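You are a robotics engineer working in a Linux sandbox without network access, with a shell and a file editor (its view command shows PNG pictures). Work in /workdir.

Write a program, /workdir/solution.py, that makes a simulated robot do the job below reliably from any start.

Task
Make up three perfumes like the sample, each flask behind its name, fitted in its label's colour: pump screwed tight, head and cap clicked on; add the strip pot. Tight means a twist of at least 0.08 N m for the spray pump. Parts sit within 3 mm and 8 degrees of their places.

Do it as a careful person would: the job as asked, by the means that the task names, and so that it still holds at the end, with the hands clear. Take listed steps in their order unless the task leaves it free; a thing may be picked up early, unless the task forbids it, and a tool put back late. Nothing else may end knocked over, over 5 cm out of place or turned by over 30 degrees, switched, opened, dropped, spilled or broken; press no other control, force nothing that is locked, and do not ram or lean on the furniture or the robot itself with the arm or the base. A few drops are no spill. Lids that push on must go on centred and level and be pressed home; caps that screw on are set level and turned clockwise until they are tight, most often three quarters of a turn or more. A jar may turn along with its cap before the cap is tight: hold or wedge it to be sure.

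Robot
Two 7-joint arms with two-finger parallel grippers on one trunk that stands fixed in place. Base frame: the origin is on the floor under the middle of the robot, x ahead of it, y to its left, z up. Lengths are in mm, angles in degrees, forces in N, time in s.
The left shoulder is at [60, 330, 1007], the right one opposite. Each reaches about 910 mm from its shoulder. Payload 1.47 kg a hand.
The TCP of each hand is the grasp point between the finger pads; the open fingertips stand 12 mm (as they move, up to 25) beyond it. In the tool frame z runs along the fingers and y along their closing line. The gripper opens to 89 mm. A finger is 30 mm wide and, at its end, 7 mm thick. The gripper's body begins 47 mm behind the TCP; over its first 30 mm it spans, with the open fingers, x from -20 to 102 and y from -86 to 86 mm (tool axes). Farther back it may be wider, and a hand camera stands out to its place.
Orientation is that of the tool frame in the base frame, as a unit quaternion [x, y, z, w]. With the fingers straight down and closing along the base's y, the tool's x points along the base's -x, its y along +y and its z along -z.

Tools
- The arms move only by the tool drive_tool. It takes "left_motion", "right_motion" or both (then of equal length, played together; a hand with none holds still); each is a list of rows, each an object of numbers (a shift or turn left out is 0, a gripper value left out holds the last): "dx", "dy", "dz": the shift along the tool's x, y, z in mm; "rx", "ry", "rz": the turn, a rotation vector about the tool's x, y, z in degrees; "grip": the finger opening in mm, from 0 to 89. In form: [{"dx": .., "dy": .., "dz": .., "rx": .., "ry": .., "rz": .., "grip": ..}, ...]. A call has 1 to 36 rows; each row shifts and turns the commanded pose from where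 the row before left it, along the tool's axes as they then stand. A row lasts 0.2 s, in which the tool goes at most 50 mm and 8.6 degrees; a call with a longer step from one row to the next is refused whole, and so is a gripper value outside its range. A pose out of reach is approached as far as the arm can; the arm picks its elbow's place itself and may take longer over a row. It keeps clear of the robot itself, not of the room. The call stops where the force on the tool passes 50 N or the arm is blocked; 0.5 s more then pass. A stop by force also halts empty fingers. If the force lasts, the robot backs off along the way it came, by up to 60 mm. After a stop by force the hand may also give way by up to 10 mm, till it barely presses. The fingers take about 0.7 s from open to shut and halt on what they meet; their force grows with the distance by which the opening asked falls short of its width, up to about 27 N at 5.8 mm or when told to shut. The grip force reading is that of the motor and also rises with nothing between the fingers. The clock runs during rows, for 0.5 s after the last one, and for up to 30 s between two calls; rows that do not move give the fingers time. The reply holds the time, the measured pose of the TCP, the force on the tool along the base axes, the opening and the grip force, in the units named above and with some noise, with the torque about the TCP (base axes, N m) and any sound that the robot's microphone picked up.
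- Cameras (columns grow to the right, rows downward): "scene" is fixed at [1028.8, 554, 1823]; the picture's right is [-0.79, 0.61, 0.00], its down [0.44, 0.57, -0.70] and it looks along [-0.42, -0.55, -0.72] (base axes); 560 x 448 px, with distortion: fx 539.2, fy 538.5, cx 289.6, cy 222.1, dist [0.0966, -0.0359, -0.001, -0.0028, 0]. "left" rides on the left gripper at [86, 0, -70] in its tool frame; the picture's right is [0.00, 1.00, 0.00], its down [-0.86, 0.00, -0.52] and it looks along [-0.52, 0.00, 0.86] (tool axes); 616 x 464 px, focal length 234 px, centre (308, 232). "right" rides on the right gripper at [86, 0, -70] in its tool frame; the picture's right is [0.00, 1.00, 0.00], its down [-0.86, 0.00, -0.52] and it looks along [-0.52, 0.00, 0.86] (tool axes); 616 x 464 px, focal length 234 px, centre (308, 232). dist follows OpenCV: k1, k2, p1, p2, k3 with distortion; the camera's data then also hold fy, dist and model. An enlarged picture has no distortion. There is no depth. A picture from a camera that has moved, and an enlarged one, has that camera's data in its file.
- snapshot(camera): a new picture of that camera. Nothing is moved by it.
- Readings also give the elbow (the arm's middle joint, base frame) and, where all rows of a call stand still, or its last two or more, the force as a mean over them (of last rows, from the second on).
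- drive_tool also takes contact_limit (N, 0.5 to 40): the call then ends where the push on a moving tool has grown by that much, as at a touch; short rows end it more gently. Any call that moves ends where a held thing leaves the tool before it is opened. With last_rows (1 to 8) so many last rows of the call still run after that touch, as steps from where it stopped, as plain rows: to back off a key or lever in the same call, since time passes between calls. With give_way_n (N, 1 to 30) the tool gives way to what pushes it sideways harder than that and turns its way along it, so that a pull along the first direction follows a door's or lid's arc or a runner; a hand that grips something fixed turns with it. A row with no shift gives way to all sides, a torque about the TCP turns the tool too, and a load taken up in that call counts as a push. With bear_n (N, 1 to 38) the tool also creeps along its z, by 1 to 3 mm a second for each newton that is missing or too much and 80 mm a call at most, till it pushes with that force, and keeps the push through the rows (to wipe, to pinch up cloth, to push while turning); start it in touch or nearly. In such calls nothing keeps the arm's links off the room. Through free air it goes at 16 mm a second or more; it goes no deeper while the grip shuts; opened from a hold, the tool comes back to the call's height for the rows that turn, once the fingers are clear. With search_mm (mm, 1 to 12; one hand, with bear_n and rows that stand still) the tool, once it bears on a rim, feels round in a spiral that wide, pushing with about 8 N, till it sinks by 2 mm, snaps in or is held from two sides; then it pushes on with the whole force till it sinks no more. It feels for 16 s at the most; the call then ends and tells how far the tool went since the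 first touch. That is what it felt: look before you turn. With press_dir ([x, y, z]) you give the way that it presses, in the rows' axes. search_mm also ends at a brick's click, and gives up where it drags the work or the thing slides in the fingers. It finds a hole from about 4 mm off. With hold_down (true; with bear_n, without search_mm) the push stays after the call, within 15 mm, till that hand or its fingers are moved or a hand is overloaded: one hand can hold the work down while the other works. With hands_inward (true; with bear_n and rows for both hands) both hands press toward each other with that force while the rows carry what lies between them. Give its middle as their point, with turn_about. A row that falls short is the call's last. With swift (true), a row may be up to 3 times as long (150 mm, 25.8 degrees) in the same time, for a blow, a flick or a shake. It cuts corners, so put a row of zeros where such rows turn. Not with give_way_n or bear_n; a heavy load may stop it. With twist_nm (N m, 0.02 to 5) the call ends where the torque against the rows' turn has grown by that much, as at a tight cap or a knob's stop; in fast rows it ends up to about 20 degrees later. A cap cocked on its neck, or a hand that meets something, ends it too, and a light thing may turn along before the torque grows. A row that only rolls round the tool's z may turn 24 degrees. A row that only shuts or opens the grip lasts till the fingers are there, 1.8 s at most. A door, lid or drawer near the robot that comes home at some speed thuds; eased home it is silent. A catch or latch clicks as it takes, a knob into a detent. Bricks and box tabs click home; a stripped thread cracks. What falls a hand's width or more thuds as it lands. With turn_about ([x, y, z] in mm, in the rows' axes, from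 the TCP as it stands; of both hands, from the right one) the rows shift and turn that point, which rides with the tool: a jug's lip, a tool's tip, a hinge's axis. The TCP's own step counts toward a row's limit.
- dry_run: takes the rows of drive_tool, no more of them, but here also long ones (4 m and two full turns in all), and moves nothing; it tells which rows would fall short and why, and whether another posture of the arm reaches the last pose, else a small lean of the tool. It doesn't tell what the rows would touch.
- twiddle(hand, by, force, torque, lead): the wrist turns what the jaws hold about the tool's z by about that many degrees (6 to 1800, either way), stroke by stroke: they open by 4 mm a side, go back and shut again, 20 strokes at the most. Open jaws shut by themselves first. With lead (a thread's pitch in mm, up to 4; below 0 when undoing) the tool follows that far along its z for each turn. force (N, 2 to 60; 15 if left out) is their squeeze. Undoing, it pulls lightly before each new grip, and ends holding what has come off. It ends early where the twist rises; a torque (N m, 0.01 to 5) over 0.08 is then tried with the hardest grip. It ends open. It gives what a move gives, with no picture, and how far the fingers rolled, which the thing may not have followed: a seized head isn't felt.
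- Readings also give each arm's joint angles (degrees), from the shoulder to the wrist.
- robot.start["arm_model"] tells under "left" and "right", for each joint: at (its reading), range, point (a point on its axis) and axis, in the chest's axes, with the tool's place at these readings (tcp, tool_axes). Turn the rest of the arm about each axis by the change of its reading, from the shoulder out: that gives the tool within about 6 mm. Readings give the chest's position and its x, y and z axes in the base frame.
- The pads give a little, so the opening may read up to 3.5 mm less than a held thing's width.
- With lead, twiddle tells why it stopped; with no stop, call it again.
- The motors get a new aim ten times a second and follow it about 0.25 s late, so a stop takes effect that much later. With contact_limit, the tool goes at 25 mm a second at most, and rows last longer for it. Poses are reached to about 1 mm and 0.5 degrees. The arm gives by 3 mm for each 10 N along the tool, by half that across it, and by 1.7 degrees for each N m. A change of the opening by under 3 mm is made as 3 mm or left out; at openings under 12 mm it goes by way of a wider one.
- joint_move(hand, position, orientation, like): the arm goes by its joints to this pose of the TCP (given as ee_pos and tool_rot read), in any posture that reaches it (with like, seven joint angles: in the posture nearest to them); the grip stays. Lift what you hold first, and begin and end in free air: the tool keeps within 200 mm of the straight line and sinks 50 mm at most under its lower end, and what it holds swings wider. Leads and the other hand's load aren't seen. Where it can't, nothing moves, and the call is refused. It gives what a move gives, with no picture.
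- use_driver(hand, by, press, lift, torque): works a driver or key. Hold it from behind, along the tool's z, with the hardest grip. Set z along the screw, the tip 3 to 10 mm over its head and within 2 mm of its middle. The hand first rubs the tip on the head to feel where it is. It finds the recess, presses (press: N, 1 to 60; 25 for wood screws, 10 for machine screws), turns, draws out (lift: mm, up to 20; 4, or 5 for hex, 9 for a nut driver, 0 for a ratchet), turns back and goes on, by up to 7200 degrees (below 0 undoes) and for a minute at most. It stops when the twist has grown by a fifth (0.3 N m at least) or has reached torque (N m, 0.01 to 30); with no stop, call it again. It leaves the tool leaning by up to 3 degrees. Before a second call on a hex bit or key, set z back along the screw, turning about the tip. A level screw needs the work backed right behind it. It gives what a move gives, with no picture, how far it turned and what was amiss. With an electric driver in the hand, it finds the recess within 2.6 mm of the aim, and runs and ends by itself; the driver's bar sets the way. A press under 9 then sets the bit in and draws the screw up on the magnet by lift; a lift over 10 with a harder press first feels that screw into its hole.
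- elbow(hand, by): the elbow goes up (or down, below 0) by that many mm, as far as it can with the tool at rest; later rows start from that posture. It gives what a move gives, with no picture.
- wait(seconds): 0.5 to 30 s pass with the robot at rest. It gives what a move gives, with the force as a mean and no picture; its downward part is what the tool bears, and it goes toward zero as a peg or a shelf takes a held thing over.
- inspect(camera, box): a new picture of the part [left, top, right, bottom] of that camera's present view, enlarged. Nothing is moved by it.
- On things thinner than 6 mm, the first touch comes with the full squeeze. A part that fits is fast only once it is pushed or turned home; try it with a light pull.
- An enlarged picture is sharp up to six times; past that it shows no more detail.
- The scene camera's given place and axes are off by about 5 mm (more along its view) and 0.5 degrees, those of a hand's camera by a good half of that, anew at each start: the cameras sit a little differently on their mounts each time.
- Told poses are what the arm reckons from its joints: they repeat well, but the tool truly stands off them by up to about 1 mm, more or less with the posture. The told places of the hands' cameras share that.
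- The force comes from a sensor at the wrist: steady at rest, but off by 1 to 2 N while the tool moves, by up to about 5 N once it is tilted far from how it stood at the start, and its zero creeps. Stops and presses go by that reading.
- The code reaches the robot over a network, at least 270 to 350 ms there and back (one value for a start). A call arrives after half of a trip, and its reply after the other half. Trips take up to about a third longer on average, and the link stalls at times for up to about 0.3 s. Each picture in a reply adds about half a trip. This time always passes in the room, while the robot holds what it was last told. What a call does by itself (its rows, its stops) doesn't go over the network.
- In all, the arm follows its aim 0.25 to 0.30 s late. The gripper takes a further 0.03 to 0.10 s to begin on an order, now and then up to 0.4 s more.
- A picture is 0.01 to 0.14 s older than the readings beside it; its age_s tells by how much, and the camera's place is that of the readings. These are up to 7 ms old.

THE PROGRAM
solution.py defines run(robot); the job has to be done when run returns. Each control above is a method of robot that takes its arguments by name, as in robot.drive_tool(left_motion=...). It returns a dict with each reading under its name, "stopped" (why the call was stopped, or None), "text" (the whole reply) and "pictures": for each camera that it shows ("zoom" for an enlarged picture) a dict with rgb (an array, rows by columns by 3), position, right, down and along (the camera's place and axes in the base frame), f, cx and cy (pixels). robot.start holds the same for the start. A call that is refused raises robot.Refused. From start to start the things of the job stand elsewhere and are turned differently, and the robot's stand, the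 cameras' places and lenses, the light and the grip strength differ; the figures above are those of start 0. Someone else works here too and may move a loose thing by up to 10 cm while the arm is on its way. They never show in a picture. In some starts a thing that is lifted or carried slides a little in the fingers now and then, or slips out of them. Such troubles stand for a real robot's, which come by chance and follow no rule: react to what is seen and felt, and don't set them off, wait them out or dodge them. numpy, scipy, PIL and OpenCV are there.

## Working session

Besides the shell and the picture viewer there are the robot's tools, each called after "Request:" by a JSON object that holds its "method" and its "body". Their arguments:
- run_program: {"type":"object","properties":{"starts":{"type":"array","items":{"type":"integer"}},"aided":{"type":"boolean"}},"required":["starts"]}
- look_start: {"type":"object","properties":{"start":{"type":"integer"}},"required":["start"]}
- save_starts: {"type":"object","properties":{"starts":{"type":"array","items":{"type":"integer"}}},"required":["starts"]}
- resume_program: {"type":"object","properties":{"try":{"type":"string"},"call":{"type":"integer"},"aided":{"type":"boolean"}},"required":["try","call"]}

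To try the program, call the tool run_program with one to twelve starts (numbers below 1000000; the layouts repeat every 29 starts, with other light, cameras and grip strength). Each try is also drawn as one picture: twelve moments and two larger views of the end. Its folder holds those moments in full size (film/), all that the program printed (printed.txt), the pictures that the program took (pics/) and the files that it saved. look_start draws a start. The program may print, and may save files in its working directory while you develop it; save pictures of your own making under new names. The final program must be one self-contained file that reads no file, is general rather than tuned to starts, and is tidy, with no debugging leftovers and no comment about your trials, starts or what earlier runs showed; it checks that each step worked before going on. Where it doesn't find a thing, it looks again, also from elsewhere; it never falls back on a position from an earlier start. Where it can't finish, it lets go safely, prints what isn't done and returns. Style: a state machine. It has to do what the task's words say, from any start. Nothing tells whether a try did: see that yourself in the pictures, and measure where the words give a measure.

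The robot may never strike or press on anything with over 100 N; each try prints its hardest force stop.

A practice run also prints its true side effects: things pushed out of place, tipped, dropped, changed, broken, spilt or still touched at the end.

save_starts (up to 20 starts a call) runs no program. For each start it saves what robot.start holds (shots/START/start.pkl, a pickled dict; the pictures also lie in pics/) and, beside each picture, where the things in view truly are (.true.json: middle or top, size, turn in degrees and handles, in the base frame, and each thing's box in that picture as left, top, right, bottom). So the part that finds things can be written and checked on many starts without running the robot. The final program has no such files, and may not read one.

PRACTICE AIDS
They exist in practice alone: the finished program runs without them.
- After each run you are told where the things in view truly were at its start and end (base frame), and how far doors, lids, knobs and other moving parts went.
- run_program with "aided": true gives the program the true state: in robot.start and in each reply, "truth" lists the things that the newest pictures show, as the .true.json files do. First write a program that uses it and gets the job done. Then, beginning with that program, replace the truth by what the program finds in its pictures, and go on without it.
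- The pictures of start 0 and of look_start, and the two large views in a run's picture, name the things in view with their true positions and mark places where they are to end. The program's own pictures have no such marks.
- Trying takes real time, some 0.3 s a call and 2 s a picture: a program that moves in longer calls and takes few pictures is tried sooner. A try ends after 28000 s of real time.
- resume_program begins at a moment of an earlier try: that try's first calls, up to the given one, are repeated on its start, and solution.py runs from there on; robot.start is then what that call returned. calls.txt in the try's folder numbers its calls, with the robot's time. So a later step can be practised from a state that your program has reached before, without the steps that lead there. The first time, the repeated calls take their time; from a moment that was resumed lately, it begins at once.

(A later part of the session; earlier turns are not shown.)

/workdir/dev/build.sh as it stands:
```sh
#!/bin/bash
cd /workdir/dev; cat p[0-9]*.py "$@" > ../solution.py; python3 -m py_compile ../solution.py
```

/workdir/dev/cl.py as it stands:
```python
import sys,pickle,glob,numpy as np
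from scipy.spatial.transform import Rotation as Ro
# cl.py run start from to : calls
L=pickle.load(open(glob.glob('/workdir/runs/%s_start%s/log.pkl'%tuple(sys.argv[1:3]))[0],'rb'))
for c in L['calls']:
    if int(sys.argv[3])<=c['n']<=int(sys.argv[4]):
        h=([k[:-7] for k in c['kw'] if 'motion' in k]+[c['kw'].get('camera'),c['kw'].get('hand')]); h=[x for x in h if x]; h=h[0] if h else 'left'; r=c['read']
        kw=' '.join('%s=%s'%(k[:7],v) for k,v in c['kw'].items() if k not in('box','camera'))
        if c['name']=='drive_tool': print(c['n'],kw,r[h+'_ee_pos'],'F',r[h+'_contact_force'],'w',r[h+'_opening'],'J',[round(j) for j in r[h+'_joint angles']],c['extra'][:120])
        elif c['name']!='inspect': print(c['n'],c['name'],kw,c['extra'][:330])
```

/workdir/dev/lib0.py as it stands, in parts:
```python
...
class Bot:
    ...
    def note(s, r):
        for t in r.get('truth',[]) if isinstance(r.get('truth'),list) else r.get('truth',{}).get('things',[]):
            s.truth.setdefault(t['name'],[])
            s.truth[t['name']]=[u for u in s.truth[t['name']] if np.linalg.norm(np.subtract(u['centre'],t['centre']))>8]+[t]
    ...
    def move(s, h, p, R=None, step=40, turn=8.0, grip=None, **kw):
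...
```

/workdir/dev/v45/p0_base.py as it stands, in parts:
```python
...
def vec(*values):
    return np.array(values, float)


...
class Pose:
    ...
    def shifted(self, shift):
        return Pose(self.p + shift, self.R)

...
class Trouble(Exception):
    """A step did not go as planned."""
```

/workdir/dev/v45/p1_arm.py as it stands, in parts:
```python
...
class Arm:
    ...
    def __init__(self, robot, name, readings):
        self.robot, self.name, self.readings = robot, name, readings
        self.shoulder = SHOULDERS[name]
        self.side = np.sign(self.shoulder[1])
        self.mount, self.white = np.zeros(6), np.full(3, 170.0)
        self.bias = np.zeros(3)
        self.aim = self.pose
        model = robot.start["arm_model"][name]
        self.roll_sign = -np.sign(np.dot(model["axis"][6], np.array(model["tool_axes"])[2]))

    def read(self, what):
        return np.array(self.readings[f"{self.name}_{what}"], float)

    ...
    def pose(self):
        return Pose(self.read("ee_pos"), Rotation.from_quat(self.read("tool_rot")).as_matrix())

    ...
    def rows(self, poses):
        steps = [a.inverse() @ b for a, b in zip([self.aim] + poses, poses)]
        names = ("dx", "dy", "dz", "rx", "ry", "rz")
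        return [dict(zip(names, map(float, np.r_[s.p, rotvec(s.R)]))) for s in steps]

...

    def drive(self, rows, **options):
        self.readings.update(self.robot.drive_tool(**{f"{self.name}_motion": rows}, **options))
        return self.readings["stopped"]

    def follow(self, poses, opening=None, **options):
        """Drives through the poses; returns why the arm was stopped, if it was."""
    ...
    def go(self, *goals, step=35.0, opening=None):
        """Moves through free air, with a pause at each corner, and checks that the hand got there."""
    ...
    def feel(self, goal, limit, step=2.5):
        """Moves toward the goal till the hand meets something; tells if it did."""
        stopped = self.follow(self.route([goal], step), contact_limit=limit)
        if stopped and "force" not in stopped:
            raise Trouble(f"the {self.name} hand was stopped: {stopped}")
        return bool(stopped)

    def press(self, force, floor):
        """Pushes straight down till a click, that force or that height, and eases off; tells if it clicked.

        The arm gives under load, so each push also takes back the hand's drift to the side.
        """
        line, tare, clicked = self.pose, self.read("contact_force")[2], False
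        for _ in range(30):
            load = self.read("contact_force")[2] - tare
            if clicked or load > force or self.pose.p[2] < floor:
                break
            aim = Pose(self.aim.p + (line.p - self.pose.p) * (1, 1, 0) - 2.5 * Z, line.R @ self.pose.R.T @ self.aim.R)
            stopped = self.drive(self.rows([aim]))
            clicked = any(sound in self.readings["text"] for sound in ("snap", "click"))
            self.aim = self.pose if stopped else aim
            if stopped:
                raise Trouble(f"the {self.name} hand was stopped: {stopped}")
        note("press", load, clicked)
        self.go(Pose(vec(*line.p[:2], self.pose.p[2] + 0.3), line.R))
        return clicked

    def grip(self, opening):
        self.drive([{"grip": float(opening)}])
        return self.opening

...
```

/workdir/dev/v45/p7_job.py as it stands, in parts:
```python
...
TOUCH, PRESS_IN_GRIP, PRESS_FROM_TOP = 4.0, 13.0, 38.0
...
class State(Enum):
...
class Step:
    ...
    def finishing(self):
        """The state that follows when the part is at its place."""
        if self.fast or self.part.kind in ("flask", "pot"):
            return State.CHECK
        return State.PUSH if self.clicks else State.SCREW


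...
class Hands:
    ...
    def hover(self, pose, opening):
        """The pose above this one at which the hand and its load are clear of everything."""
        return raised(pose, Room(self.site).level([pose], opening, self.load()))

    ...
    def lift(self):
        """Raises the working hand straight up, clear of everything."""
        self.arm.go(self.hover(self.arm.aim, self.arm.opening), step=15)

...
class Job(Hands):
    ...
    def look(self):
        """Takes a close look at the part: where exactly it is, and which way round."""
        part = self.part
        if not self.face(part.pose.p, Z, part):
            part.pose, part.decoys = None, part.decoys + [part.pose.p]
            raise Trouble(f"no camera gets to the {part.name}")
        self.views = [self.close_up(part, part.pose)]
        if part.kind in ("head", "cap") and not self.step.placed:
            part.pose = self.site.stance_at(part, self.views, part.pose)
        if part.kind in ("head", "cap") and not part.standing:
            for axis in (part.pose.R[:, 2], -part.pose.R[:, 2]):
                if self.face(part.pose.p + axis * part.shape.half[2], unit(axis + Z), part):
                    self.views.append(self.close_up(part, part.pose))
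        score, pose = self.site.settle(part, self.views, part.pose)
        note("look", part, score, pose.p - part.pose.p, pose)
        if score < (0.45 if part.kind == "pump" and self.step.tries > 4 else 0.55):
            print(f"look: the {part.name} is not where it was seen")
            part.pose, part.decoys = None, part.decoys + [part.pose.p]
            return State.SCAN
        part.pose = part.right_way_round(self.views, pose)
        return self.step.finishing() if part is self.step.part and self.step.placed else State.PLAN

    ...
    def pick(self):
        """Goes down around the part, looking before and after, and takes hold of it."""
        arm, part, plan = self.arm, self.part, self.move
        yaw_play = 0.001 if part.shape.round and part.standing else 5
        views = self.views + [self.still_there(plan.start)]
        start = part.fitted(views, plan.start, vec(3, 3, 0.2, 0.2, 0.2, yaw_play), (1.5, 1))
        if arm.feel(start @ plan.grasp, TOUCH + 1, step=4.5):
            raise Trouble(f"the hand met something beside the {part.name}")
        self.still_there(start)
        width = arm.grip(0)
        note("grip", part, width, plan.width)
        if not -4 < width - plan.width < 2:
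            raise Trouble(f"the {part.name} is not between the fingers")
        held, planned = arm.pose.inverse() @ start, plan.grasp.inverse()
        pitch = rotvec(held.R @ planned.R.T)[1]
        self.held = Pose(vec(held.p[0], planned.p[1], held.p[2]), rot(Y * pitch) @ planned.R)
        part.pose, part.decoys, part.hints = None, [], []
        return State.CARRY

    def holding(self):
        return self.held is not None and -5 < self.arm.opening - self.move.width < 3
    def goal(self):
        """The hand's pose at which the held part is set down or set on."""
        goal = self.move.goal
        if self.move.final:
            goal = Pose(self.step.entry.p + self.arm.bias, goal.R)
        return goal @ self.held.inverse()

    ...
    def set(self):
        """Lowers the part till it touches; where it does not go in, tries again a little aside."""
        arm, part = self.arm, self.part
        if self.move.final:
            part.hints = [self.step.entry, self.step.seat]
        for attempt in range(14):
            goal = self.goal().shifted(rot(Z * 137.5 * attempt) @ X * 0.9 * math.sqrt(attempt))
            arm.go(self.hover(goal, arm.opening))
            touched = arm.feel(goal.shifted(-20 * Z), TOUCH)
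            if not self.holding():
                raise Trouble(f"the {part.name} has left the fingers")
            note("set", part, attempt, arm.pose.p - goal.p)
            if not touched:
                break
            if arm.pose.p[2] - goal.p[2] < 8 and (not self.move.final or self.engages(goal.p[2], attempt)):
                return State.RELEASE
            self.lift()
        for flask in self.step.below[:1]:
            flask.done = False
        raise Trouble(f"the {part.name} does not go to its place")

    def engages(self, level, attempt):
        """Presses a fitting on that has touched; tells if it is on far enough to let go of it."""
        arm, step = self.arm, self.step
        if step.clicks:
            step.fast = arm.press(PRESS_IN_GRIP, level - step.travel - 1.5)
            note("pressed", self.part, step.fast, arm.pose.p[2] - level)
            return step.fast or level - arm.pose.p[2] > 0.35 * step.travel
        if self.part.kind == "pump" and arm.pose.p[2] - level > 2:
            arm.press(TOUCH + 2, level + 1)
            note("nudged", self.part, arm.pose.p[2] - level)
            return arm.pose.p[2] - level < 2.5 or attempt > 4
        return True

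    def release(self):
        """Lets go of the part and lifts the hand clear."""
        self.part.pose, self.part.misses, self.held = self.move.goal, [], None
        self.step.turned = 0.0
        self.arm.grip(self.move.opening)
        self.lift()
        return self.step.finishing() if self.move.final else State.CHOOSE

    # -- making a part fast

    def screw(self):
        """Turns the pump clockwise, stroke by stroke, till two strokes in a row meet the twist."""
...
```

```bash
cd /workdir/dev; diff p1_arm.py v45/p1_arm.py; python3 cl.py 033 225 300 600 | grep -n -B24 -A4 blocked | cut -c1-230
```

```text
110-418 right_m=1 [712.9, -88.4, 876.0] F [-1.8, -3.2, 14.9] w 13.2 J [23, 43, -2, 73, -3, 54, 22] 
111-419 right_m=1 [711.1, -88.5, 876.5] F [-0.4, -1.3, 0.3] w 13.2 J [23, 42, -2, 74, -3, 54, 22] 
112-420 right_m=1 [711.2, -88.5, 876.1] F [-0.6, -0.6, -0.7] w 21.6 J [23, 42, -2, 74, -3, 54, 22] 
113-421 right_m=2 [711.0, -88.8, 899.5] F [-0.3, -0.5, -1.0] w 21.6 J [23, 41, -2, 72, -3, 57, 22] 
114-422 dry_run right_m=3 every row is in reach
115-423 dry_run right_m=2 every row is in reach
116-424 right_m=4 [712.6, -87.1, 898.5] F [-0.4, -0.3, -0.8] w 0.0 J [20, 43, 2, 68, -2, 60, 7] 
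117-425 right_m=1 [712.5, -87.1, 898.6] F [-0.4, -0.4, -0.7] w 0.0 J [20, 43, 2, 68, -2, 60, 7] 
118-426 right_m=8 contact=4.0 [713.2, -87.2, 884.8] F [-0.5, -0.4, 0.0] w 0.0 J [20, 44, 2, 69, -2, 59, 7] stopped in row 8 (right hand): the force on the tool changed by as much as was asked; the commanded pose now lies on the
119-427 right_m=1 [713.6, -87.1, 884.7] F [-1.0, -0.8, 3.4] w 0.0 J [20, 44, 2, 69, -2, 59, 7] 
120-428 right_m=1 [713.4, -87.2, 884.6] F [-1.5, -0.7, 5.4] w 0.0 J [19, 44, 2, 69, -2, 58, 7] 
121-429 right_m=1 [713.5, -87.1, 884.4] F [-1.8, -0.8, 7.2] w 0.0 J [20, 44, 2, 69, -3, 59, 7] 
122-430 right_m=1 [713.7, -87.0, 884.1] F [-2.0, -1.5, 10.5] w 0.0 J [19, 44, 2, 69, -2, 59, 7] 
123-431 right_m=1 [713.4, -87.2, 884.0] F [-1.7, -1.5, 12.3] w 0.0 J [19, 44, 2, 70, -2, 58, 7] 
124-432 right_m=1 [713.7, -86.9, 883.9] F [-2.6, -1.8, 14.5] w 0.0 J [19, 44, 2, 69, -2, 59, 7] 
125-433 right_m=1 [713.7, -86.9, 883.8] F [-2.9, -1.9, 17.9] w 0.0 J [20, 44, 2, 69, -3, 58, 7] 
126-434 right_m=1 [713.7, -86.9, 883.8] F [-3.4, -2.2, 20.2] w 0.0 J [20, 44, 2, 69, -3, 58, 7] 
127-435 right_m=1 [713.4, -87.0, 883.7] F [-3.3, -2.0, 22.3] w 0.0 J [20, 44, 2, 70, -3, 58, 7] 
128-436 right_m=1 [713.9, -87.2, 883.7] F [-4.3, -2.5, 25.4] w 0.0 J [19, 44, 2, 68, -2, 59, 7] 
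129-437 right_m=1 [713.8, -87.2, 883.7] F [-4.0, -1.9, 27.2] w 0.0 J [20, 44, 2, 69, -3, 59, 7] 
130-438 right_m=1 [713.4, -87.2, 883.7] F [-2.8, -2.3, 29.9] w 0.0 J [20, 44, 2, 70, -3, 58, 7] 
131-439 right_m=1 [713.5, -87.1, 883.7] F [-3.6, -2.3, 32.4] w 0.0 J [19, 44, 2, 70, -3, 58, 7] 
132-440 right_m=1 [714.1, -87.0, 883.5] F [-5.2, -3.5, 35.7] w 0.0 J [20, 45, 2, 68, -2, 59, 7] 
133-441 right_m=1 [714.1, -87.1, 883.5] F [-5.6, -3.4, 37.8] w 0.0 J [19, 45, 2, 68, -2, 59, 7] 
134:442 right_m=1 [714.5, -86.6, 884.7] F [-1.9, -1.5, 3.3] w 0.0 J [20, 44, 2, 69, -3, 59, 7] stops so far: 1 | stopped in row 1 (right hand): the arm was blocked; the commanded pose is now the measured one
135-443 right_m=1 [715.4, -87.5, 884.9] F [-0.4, -0.8, 3.3] w 7.9 J [19, 44, 2, 69, -3, 58, 7] stops so far: 1
136-444 right_m=2 [714.6, -86.3, 897.5] F [-0.1, -0.2, -0.9] w 7.9 J [20, 44, 2, 68, -2, 60, 7] stops so far: 1
137-445 right_m=1 [714.5, -87.2, 900.2] F [-0.3, -0.1, -0.8] w 7.9 J [20, 43, 2, 68, -2, 61, 7] stops so far: 1
138-446 dry_run right_m=1 every row is in reach
```

```bash
cd /workdir/dev
python3 - <<'E'
s=open('p1_arm.py').read()
def rep(a,b):
    global s
    assert s.count(a)==1,(a,s.count(a))
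    s=s.replace(a,b)
rep('''        self.bias = np.zeros(3)
''','''        self.bias, self.clicked = np.zeros(3), False
''')
rep('''    def drive(self, rows, **options):
        self.readings.update(self.robot.drive_tool(**{f"{self.name}_motion": rows}, **options))
''','''    def drive(self, rows, **options):
        """Runs the rows and listens for a click; returns why the arm was stopped, if it was."""
        self.readings.update(self.robot.drive_tool(**{f"{self.name}_motion": rows}, **options))
        self.clicked |= any(sound in self.readings["text"] for sound in ("snap", "click"))
''')
a=s.index('    def press(self'); b=s.index('    def grip(self')
s=s[:a]+'''    def press(self, force, floor):
        """Pushes straight down till a click, that force or that height, and eases off.

        The arm gives under load, so each push also takes back the hand's drift to the side.
        Returns the force and the height that it got to.
        """
        line, tare = self.pose, self.read("contact_force")[2]
        for _ in range(30):
            load, height = self.read("contact_force")[2] - tare, self.pose.p[2]
            if self.clicked or load > force or height < floor:
                break
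            aim = Pose(self.aim.p + (line.p - self.pose.p) * (1, 1, 0) - 2.5 * Z, line.R @ self.pose.R.T @ self.aim.R)
            stopped = self.drive(self.rows([aim]))
            self.aim = self.pose if stopped else aim
            if stopped:
                break
        self.go(Pose(vec(*line.p[:2], self.pose.p[2] + 0.3), line.R))
        note("press", load, self.clicked)
        return load, height

'''+s[b:]
open('p1_arm.py','w').write(s)

s=open('p7_job.py').read()
rep('''        if score < (0.45 if part.kind == "pump" and self.step.tries > 4 else 0.55):
''','''        # On its flask, a part is seen against another of the same colour.
        placed = part is self.step.part and self.step.placed
        if score < (0.3 if placed else 0.45 if part.kind == "pump" and self.step.tries > 4 else 0.55):
''')
rep('''            arm.go(self.hover(goal, arm.opening))
            touched''','''            arm.go(self.hover(goal, arm.opening))
            arm.clicked = False
            touched''')
rep('''            step.fast = arm.press(PRESS_IN_GRIP, level - step.travel - 1.5)
            note("pressed", self.part, step.fast, arm.pose.p[2] - level)
            return step.fast or level - arm.pose.p[2] > 0.35 * step.travel
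''','''            arm.press(PRESS_IN_GRIP, level - step.travel - 1.5)
            note("pressed", self.part, arm.clicked, arm.pose.p[2] - level)
            return arm.clicked or level - arm.pose.p[2] > 0.35 * step.travel
''')
rep('''        self.arm.grip(self.move.opening)
        self.lift()
        return self.step.finishing() if self.move.final else State.CHOOSE
''','''        self.arm.grip(self.move.opening)
        self.lift()
        if not self.move.final:
            return State.CHOOSE
        self.step.fast = self.step.clicks and self.arm.clicked
        return self.step.finishing()
''')
rep('''        arm.grip(0)
        if not arm.feel(home.shifted(-5.5 * Z), TOUCH):
            part.pose = None
            raise Trouble(f"the {part.name} is not on its flask")
        clicked = arm.press(PRESS_FROM_TOP, home.p[2] - 4)
        note("pushed", part, clicked, arm.pose.p - home.p)
        step.fast = clicked or abs(arm.pose.p[2] - home.p[2]) < 2
        self.lift()
''','''        arm.grip(0)
        arm.clicked = False
        touched = arm.feel(home.shifted(-5.5 * Z), TOUCH)
        if not arm.clicked and (not touched or arm.pose.p[2] < home.p[2] - 4):
            part.pose = None
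            raise Trouble(f"the {part.name} is not on its flask")
        load, height = arm.press(PRESS_FROM_TOP, home.p[2] - 4)
        self.lift()
        note("pushed", part, arm.clicked, load, height - home.p[2])
        step.fast = arm.clicked or load > PRESS_FROM_TOP - 4 and abs(height - home.p[2]) < 2
''')
open('p7_job.py','w').write(s)
E
python3 no.py 033 225 'red head' | head -24; python3 - <<'E'
import pickle,glob,numpy as np
# heights at which heads were pushed
for d in sorted(glob.glob('/workdir/runs/0[23]*_start*/log.pkl')):
    L=pickle.load(open(d,'rb'))
    for n in L['notes']:
        if n[2]=='pushed' and 'head' in n[3]: print(d.split('/')[3],n[0],n[3:])
        if n[2]=='pressed' and 'head' in n[3] and not n[4]: print(d.split('/')[3],n[0],n[2:])
E
```

```text
== start225
391/46 look red head 1.00 [0.00 0.00 -0.01] 
391/46 ends red head 0.03 0.13
394/46 plan red head 0 r4.9 10/-89>10/-21 w13
395/47 there red head 0.99 [-0.24 0.03 -0.02] 1.00 
397/48 there red head 0.93 [-0.05 0.11 -0.02] 1.00 
398/48 grip red head 13.20 13.80
402/48 set red head 0 [1.3 -0.1 0.5]
409/48 pressed red head False -1.64
412/48 set red head 1 [0.6 0.4 -5.0]
419/48 pressed red head False -5.14
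476/57 look red head 0.38 [-0.4 1.6 -0.0] 
508/66 look red head 0.43 [-0.20 -0.00 0.00] 
540/75 look red head 0.40 [-1.6 0.6 -0.0] 
575/84 look red head 0.41 [-0.7 0.8 0.0] 
610/93 look red head 0.39 [-0.8 0.2 -0.0] 
641/102 look red head 0.39 [-0.8 0.3 -0.0] 
675/111 look red head 0.54 [-1.9 -0.3 -0.0] 
709/120 look red head 0.41 [-0.33 0.51 -0.01] 
740/129 look red head 0.39 [-1.3 1.1 -0.0] 
775/138 look red head 0.38 [-0.7 0.6 -0.0] 
806/147 look red head 0.39 [-1.0 0.7 -0.0] 
020_start133 320 ('pressed', 'gold head', False, np.float64(-1.941493197353111))
020_start133 336 ('gold head', True, array([-1.94279767, -1.66737977,  0.06149643]))
021_start12 496 ('pressed', 'red head', False, np.float64(0.8834686837400341))
021_start12 505 ('pressed', 'red head', False, np.float64(0.6834686837401023))
021_start12 514 ('pressed', 'red head', False, np.float64(0.6834686837401023))
021_start12 523 ('pressed', 'red head', False, np.float64(0.5834686837400795))
021_start12 532 ('pressed', 'red head', False, np.float64(0.5834686837400795))
021_start12 541 ('pressed', 'red head', False, np.float64(1.283468683740125))
021_start12 550 ('pressed', 'red head', False, np.float64(0.4834686837400568))
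021_start12 559 ('pressed', 'red head', False, np.float64(-0.3165313162598977))
021_start12 568 ('pressed', 'red head', False, np.float64(0.5834686837400795))
021_start12 577 ('pressed', 'red head', False, np.float64(-0.11653131625996593))
021_start12 586 ('pressed', 'red head', False, np.float64(0.4834686837400568))
021_start12 595 ('pressed', 'red head', False, np.float64(0.38346868374003407))
021_start12 604 ('pressed', 'red head', False, np.float64(-0.41653131625992046))
021_start12 613 ('pressed', 'red head', False, np.float64(0.38346868374003407))
021_start12 672 ('pressed', 'red head', False, np.float64(0.6269202183264042))
022_start28 673 ('pressed', 'black head', False, np.float64(-2.0092061076537675))
022_start28 685 ('black head', True, array([-0.66829068,  0.8775115 ,  0.2460323 ]))
033_start225 409 ('pressed', 'red head', False, np.float64(-1.6439464040247458))
033_start225 419 ('pressed', 'red head', False, np.float64(-5.143946404024746))
```

```bash
cd /workdir/dev; python3 cl.py 033 225 398 421 | cut -c1-230; ls /workdir/runs/033_start225; grep -n -i "snap" /workdir/runs/033_start225/calls.txt | head
```

```text
398 right_m=1 [738.4, -292.4, 798.3] F [-0.4, -0.8, -0.8] w 13.2 J [19, 55, -20, 66, 7, 61, 85] 
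399 dry_run right_m=4 every row is in reach
400 right_m=15 [712.7, -88.9, 896.2] F [-0.4, -0.7, -0.7] w 13.2 J [23, 42, -2, 71, -2, 58, 22] 
401 right_m=1 [712.5, -88.9, 896.4] F [-0.4, -0.5, -0.8] w 13.2 J [23, 42, -2, 71, -2, 58, 22] 
402 right_m=14 contact=4.0 [713.5, -89.5, 882.1] F [-0.7, -0.8, -0.3] w 13.2 J [23, 43, -2, 72, -2, 56, 22] stopped in row 9 (right hand): the force on the tool changed by as much as was asked; the commanded pose now lies on the
403 right_m=1 [712.7, -89.1, 882.0] F [-0.8, -1.1, 1.9] w 13.2 J [23, 43, -2, 72, -2, 56, 23] 
404 right_m=1 [714.2, -89.3, 882.2] F [-1.4, -1.0, 5.2] w 13.2 J [23, 43, -2, 72, -2, 56, 22] 
405 right_m=1 [714.2, -89.2, 881.7] F [-1.8, -1.3, 7.3] w 13.2 J [23, 43, -2, 72, -2, 56, 22] 
406 right_m=1 [713.5, -89.1, 880.7] F [-2.1, -1.0, 8.3] w 13.2 J [23, 43, -2, 72, -2, 56, 22] 
407 right_m=1 [713.4, -89.1, 880.2] F [-2.1, -1.3, 10.3] w 13.2 J [23, 43, -2, 72, -2, 55, 22] 
408 right_m=1 [714.0, -89.1, 879.3] F [-2.8, -0.6, 13.0] w 13.2 J [23, 44, -2, 71, -2, 56, 22] 
409 right_m=1 [713.1, -89.2, 880.0] F [-0.3, -0.4, -1.3] w 13.2 J [23, 43, -2, 72, -2, 55, 22] heard: snap
410 right_m=2 [712.9, -89.5, 896.7] F [-0.5, -0.7, -1.7] w 13.2 J [23, 42, -2, 71, -2, 57, 22] 
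411 right_m=1 [710.8, -88.5, 896.8] F [-0.4, -0.9, -1.7] w 13.2 J [23, 41, -2, 72, -3, 57, 22] 
412 right_m=14 contact=4.0 [712.1, -88.4, 876.6] F [-0.1, -1.3, 0.0] w 13.2 J [23, 43, -2, 73, -3, 54, 22] stopped in row 11 (right hand): the force on the tool changed by as much as was asked; the commanded pose now lies on th
413 right_m=1 [711.3, -88.7, 876.3] F [0.6, -1.3, 1.8] w 13.2 J [23, 42, -2, 74, -3, 54, 22] 
414 right_m=1 [713.0, -88.5, 876.2] F [-1.8, -2.4, 6.3] w 13.2 J [23, 43, -2, 73, -3, 54, 22] 
415 right_m=1 [712.8, -88.5, 876.2] F [-1.4, -2.3, 7.7] w 13.2 J [23, 43, -2, 74, -3, 54, 22] 
416 right_m=1 [712.5, -88.5, 876.2] F [-0.8, -2.8, 10.0] w 13.2 J [23, 42, -2, 74, -3, 54, 23] 
417 right_m=1 [712.6, -88.5, 876.1] F [-0.8, -2.7, 12.6] w 13.2 J [23, 43, -2, 73, -3, 54, 22] 
418 right_m=1 [712.9, -88.4, 876.0] F [-1.8, -3.2, 14.9] w 13.2 J [23, 43, -2, 73, -3, 54, 22] 
419 right_m=1 [711.1, -88.5, 876.5] F [-0.4, -1.3, 0.3] w 13.2 J [23, 42, -2, 74, -3, 54, 22] 
420 right_m=1 [711.2, -88.5, 876.1] F [-0.6, -0.6, -0.7] w 21.6 J [23, 42, -2, 74, -3, 54, 22] 
421 right_m=2 [711.0, -88.8, 899.5] F [-0.3, -0.5, -1.0] w 21.6 J [23, 41, -2, 72, -3, 57, 22] 
calls.txt
film
film.png
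log.pkl
pics
printed.txt
solution.py
```

```bash
cd /workdir/dev
python3 - <<'E'
s=open('p7_job.py').read()
def rep(a,b):
    global s
    assert s.count(a)==1,(a,s.count(a))
    s=s.replace(a,b)
rep('''            arm.clicked = False
            touched = arm.feel(goal.shifted(-20''','''            touched = arm.feel(goal.shifted(-20''')
rep('''        arm, part = self.arm, self.part
        if self.move.final:
            part.hints''','''        arm, part = self.arm, self.part
        arm.clicked = False
        if self.move.final:
            part.hints''')
open('p7_job.py','w').write(s)
E
diff p7_job.py v45/p7_job.py; ./build.sh dbg.py; cat drop.py
```

```text
332,334c332
<         # On its flask, a part is seen against another of the same colour.
<         placed = part is self.step.part and self.step.placed
<         if score < (0.3 if placed else 0.45 if part.kind == "pump" and self.step.tries > 4 else 0.55):
---
>         if score < (0.45 if part.kind == "pump" and self.step.tries > 4 else 0.55):
415d412
<         arm.clicked = False
438,440c435,437
<             arm.press(PRESS_IN_GRIP, level - step.travel - 1.5)
<             note("pressed", self.part, arm.clicked, arm.pose.p[2] - level)
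<             return arm.clicked or level - arm.pose.p[2] > 0.35 * step.travel
---
>             step.fast = arm.press(PRESS_IN_GRIP, level - step.travel - 1.5)
>             note("pressed", self.part, step.fast, arm.pose.p[2] - level)
>             return step.fast or level - arm.pose.p[2] > 0.35 * step.travel
453,456c450
<         if not self.move.final:
<             return State.CHOOSE
<         self.step.fast = self.step.clicks and self.arm.clicked
<         return self.step.finishing()
---
>         return self.step.finishing() if self.move.final else State.CHOOSE
507,509c501
<         arm.clicked = False
<         touched = arm.feel(home.shifted(-5.5 * Z), TOUCH)
<         if not arm.clicked and (not touched or arm.pose.p[2] < home.p[2] - 4):
---
>         if not arm.feel(home.shifted(-5.5 * Z), TOUCH):
512c504,506
<         load, height = arm.press(PRESS_FROM_TOP, home.p[2] - 4)
---
>         clicked = arm.press(PRESS_FROM_TOP, home.p[2] - 4)
>         note("pushed", part, clicked, arm.pose.p - home.p)
>         step.fast = clicked or abs(arm.pose.p[2] - home.p[2]) < 2
514,515d507
<         note("pushed", part, arm.clicked, load, height - home.p[2])
<         step.fast = arm.clicked or load > PRESS_FROM_TOP - 4 and abs(height - home.p[2]) < 2

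def inject(job):
    import random
    globals()['MAX_TRIES']=6
    rng=random.Random(int(abs(job.readings['left_ee_pos'][0]*10+job.readings['right_ee_pos'][1]*1000))); dropped=[]
    which={'head':rng.sample(range(4),2),rng.choice(['cap','cap','flask','pump']):[rng.randrange(3)]}; cnt={}
    for arm in job.arms:
        def follow(poses,opening=None,arm=arm,f=arm.follow,**kw):
            if STATE[0].startswith('carry') and job.held is not None and len(poses)>3:
                k=job.part.kind; cnt[k]=cnt.get(k,-1)+1
                if cnt[k] in which.get(k,[]):
                    n=rng.randrange(1,min(len(poses),33)); rows=arm.rows(poses[:n+2]); rows[n-1]['grip']=min(arm.opening+12,88.)
                    arm.drive(rows); arm.grip(0); arm.aim=arm.pose
                    print('INJECTED drop',job.part.name,n,len(poses),arm.pose.p.round()); return 'injected'
            return f(poses,opening,**kw)
        arm.follow=follow
```

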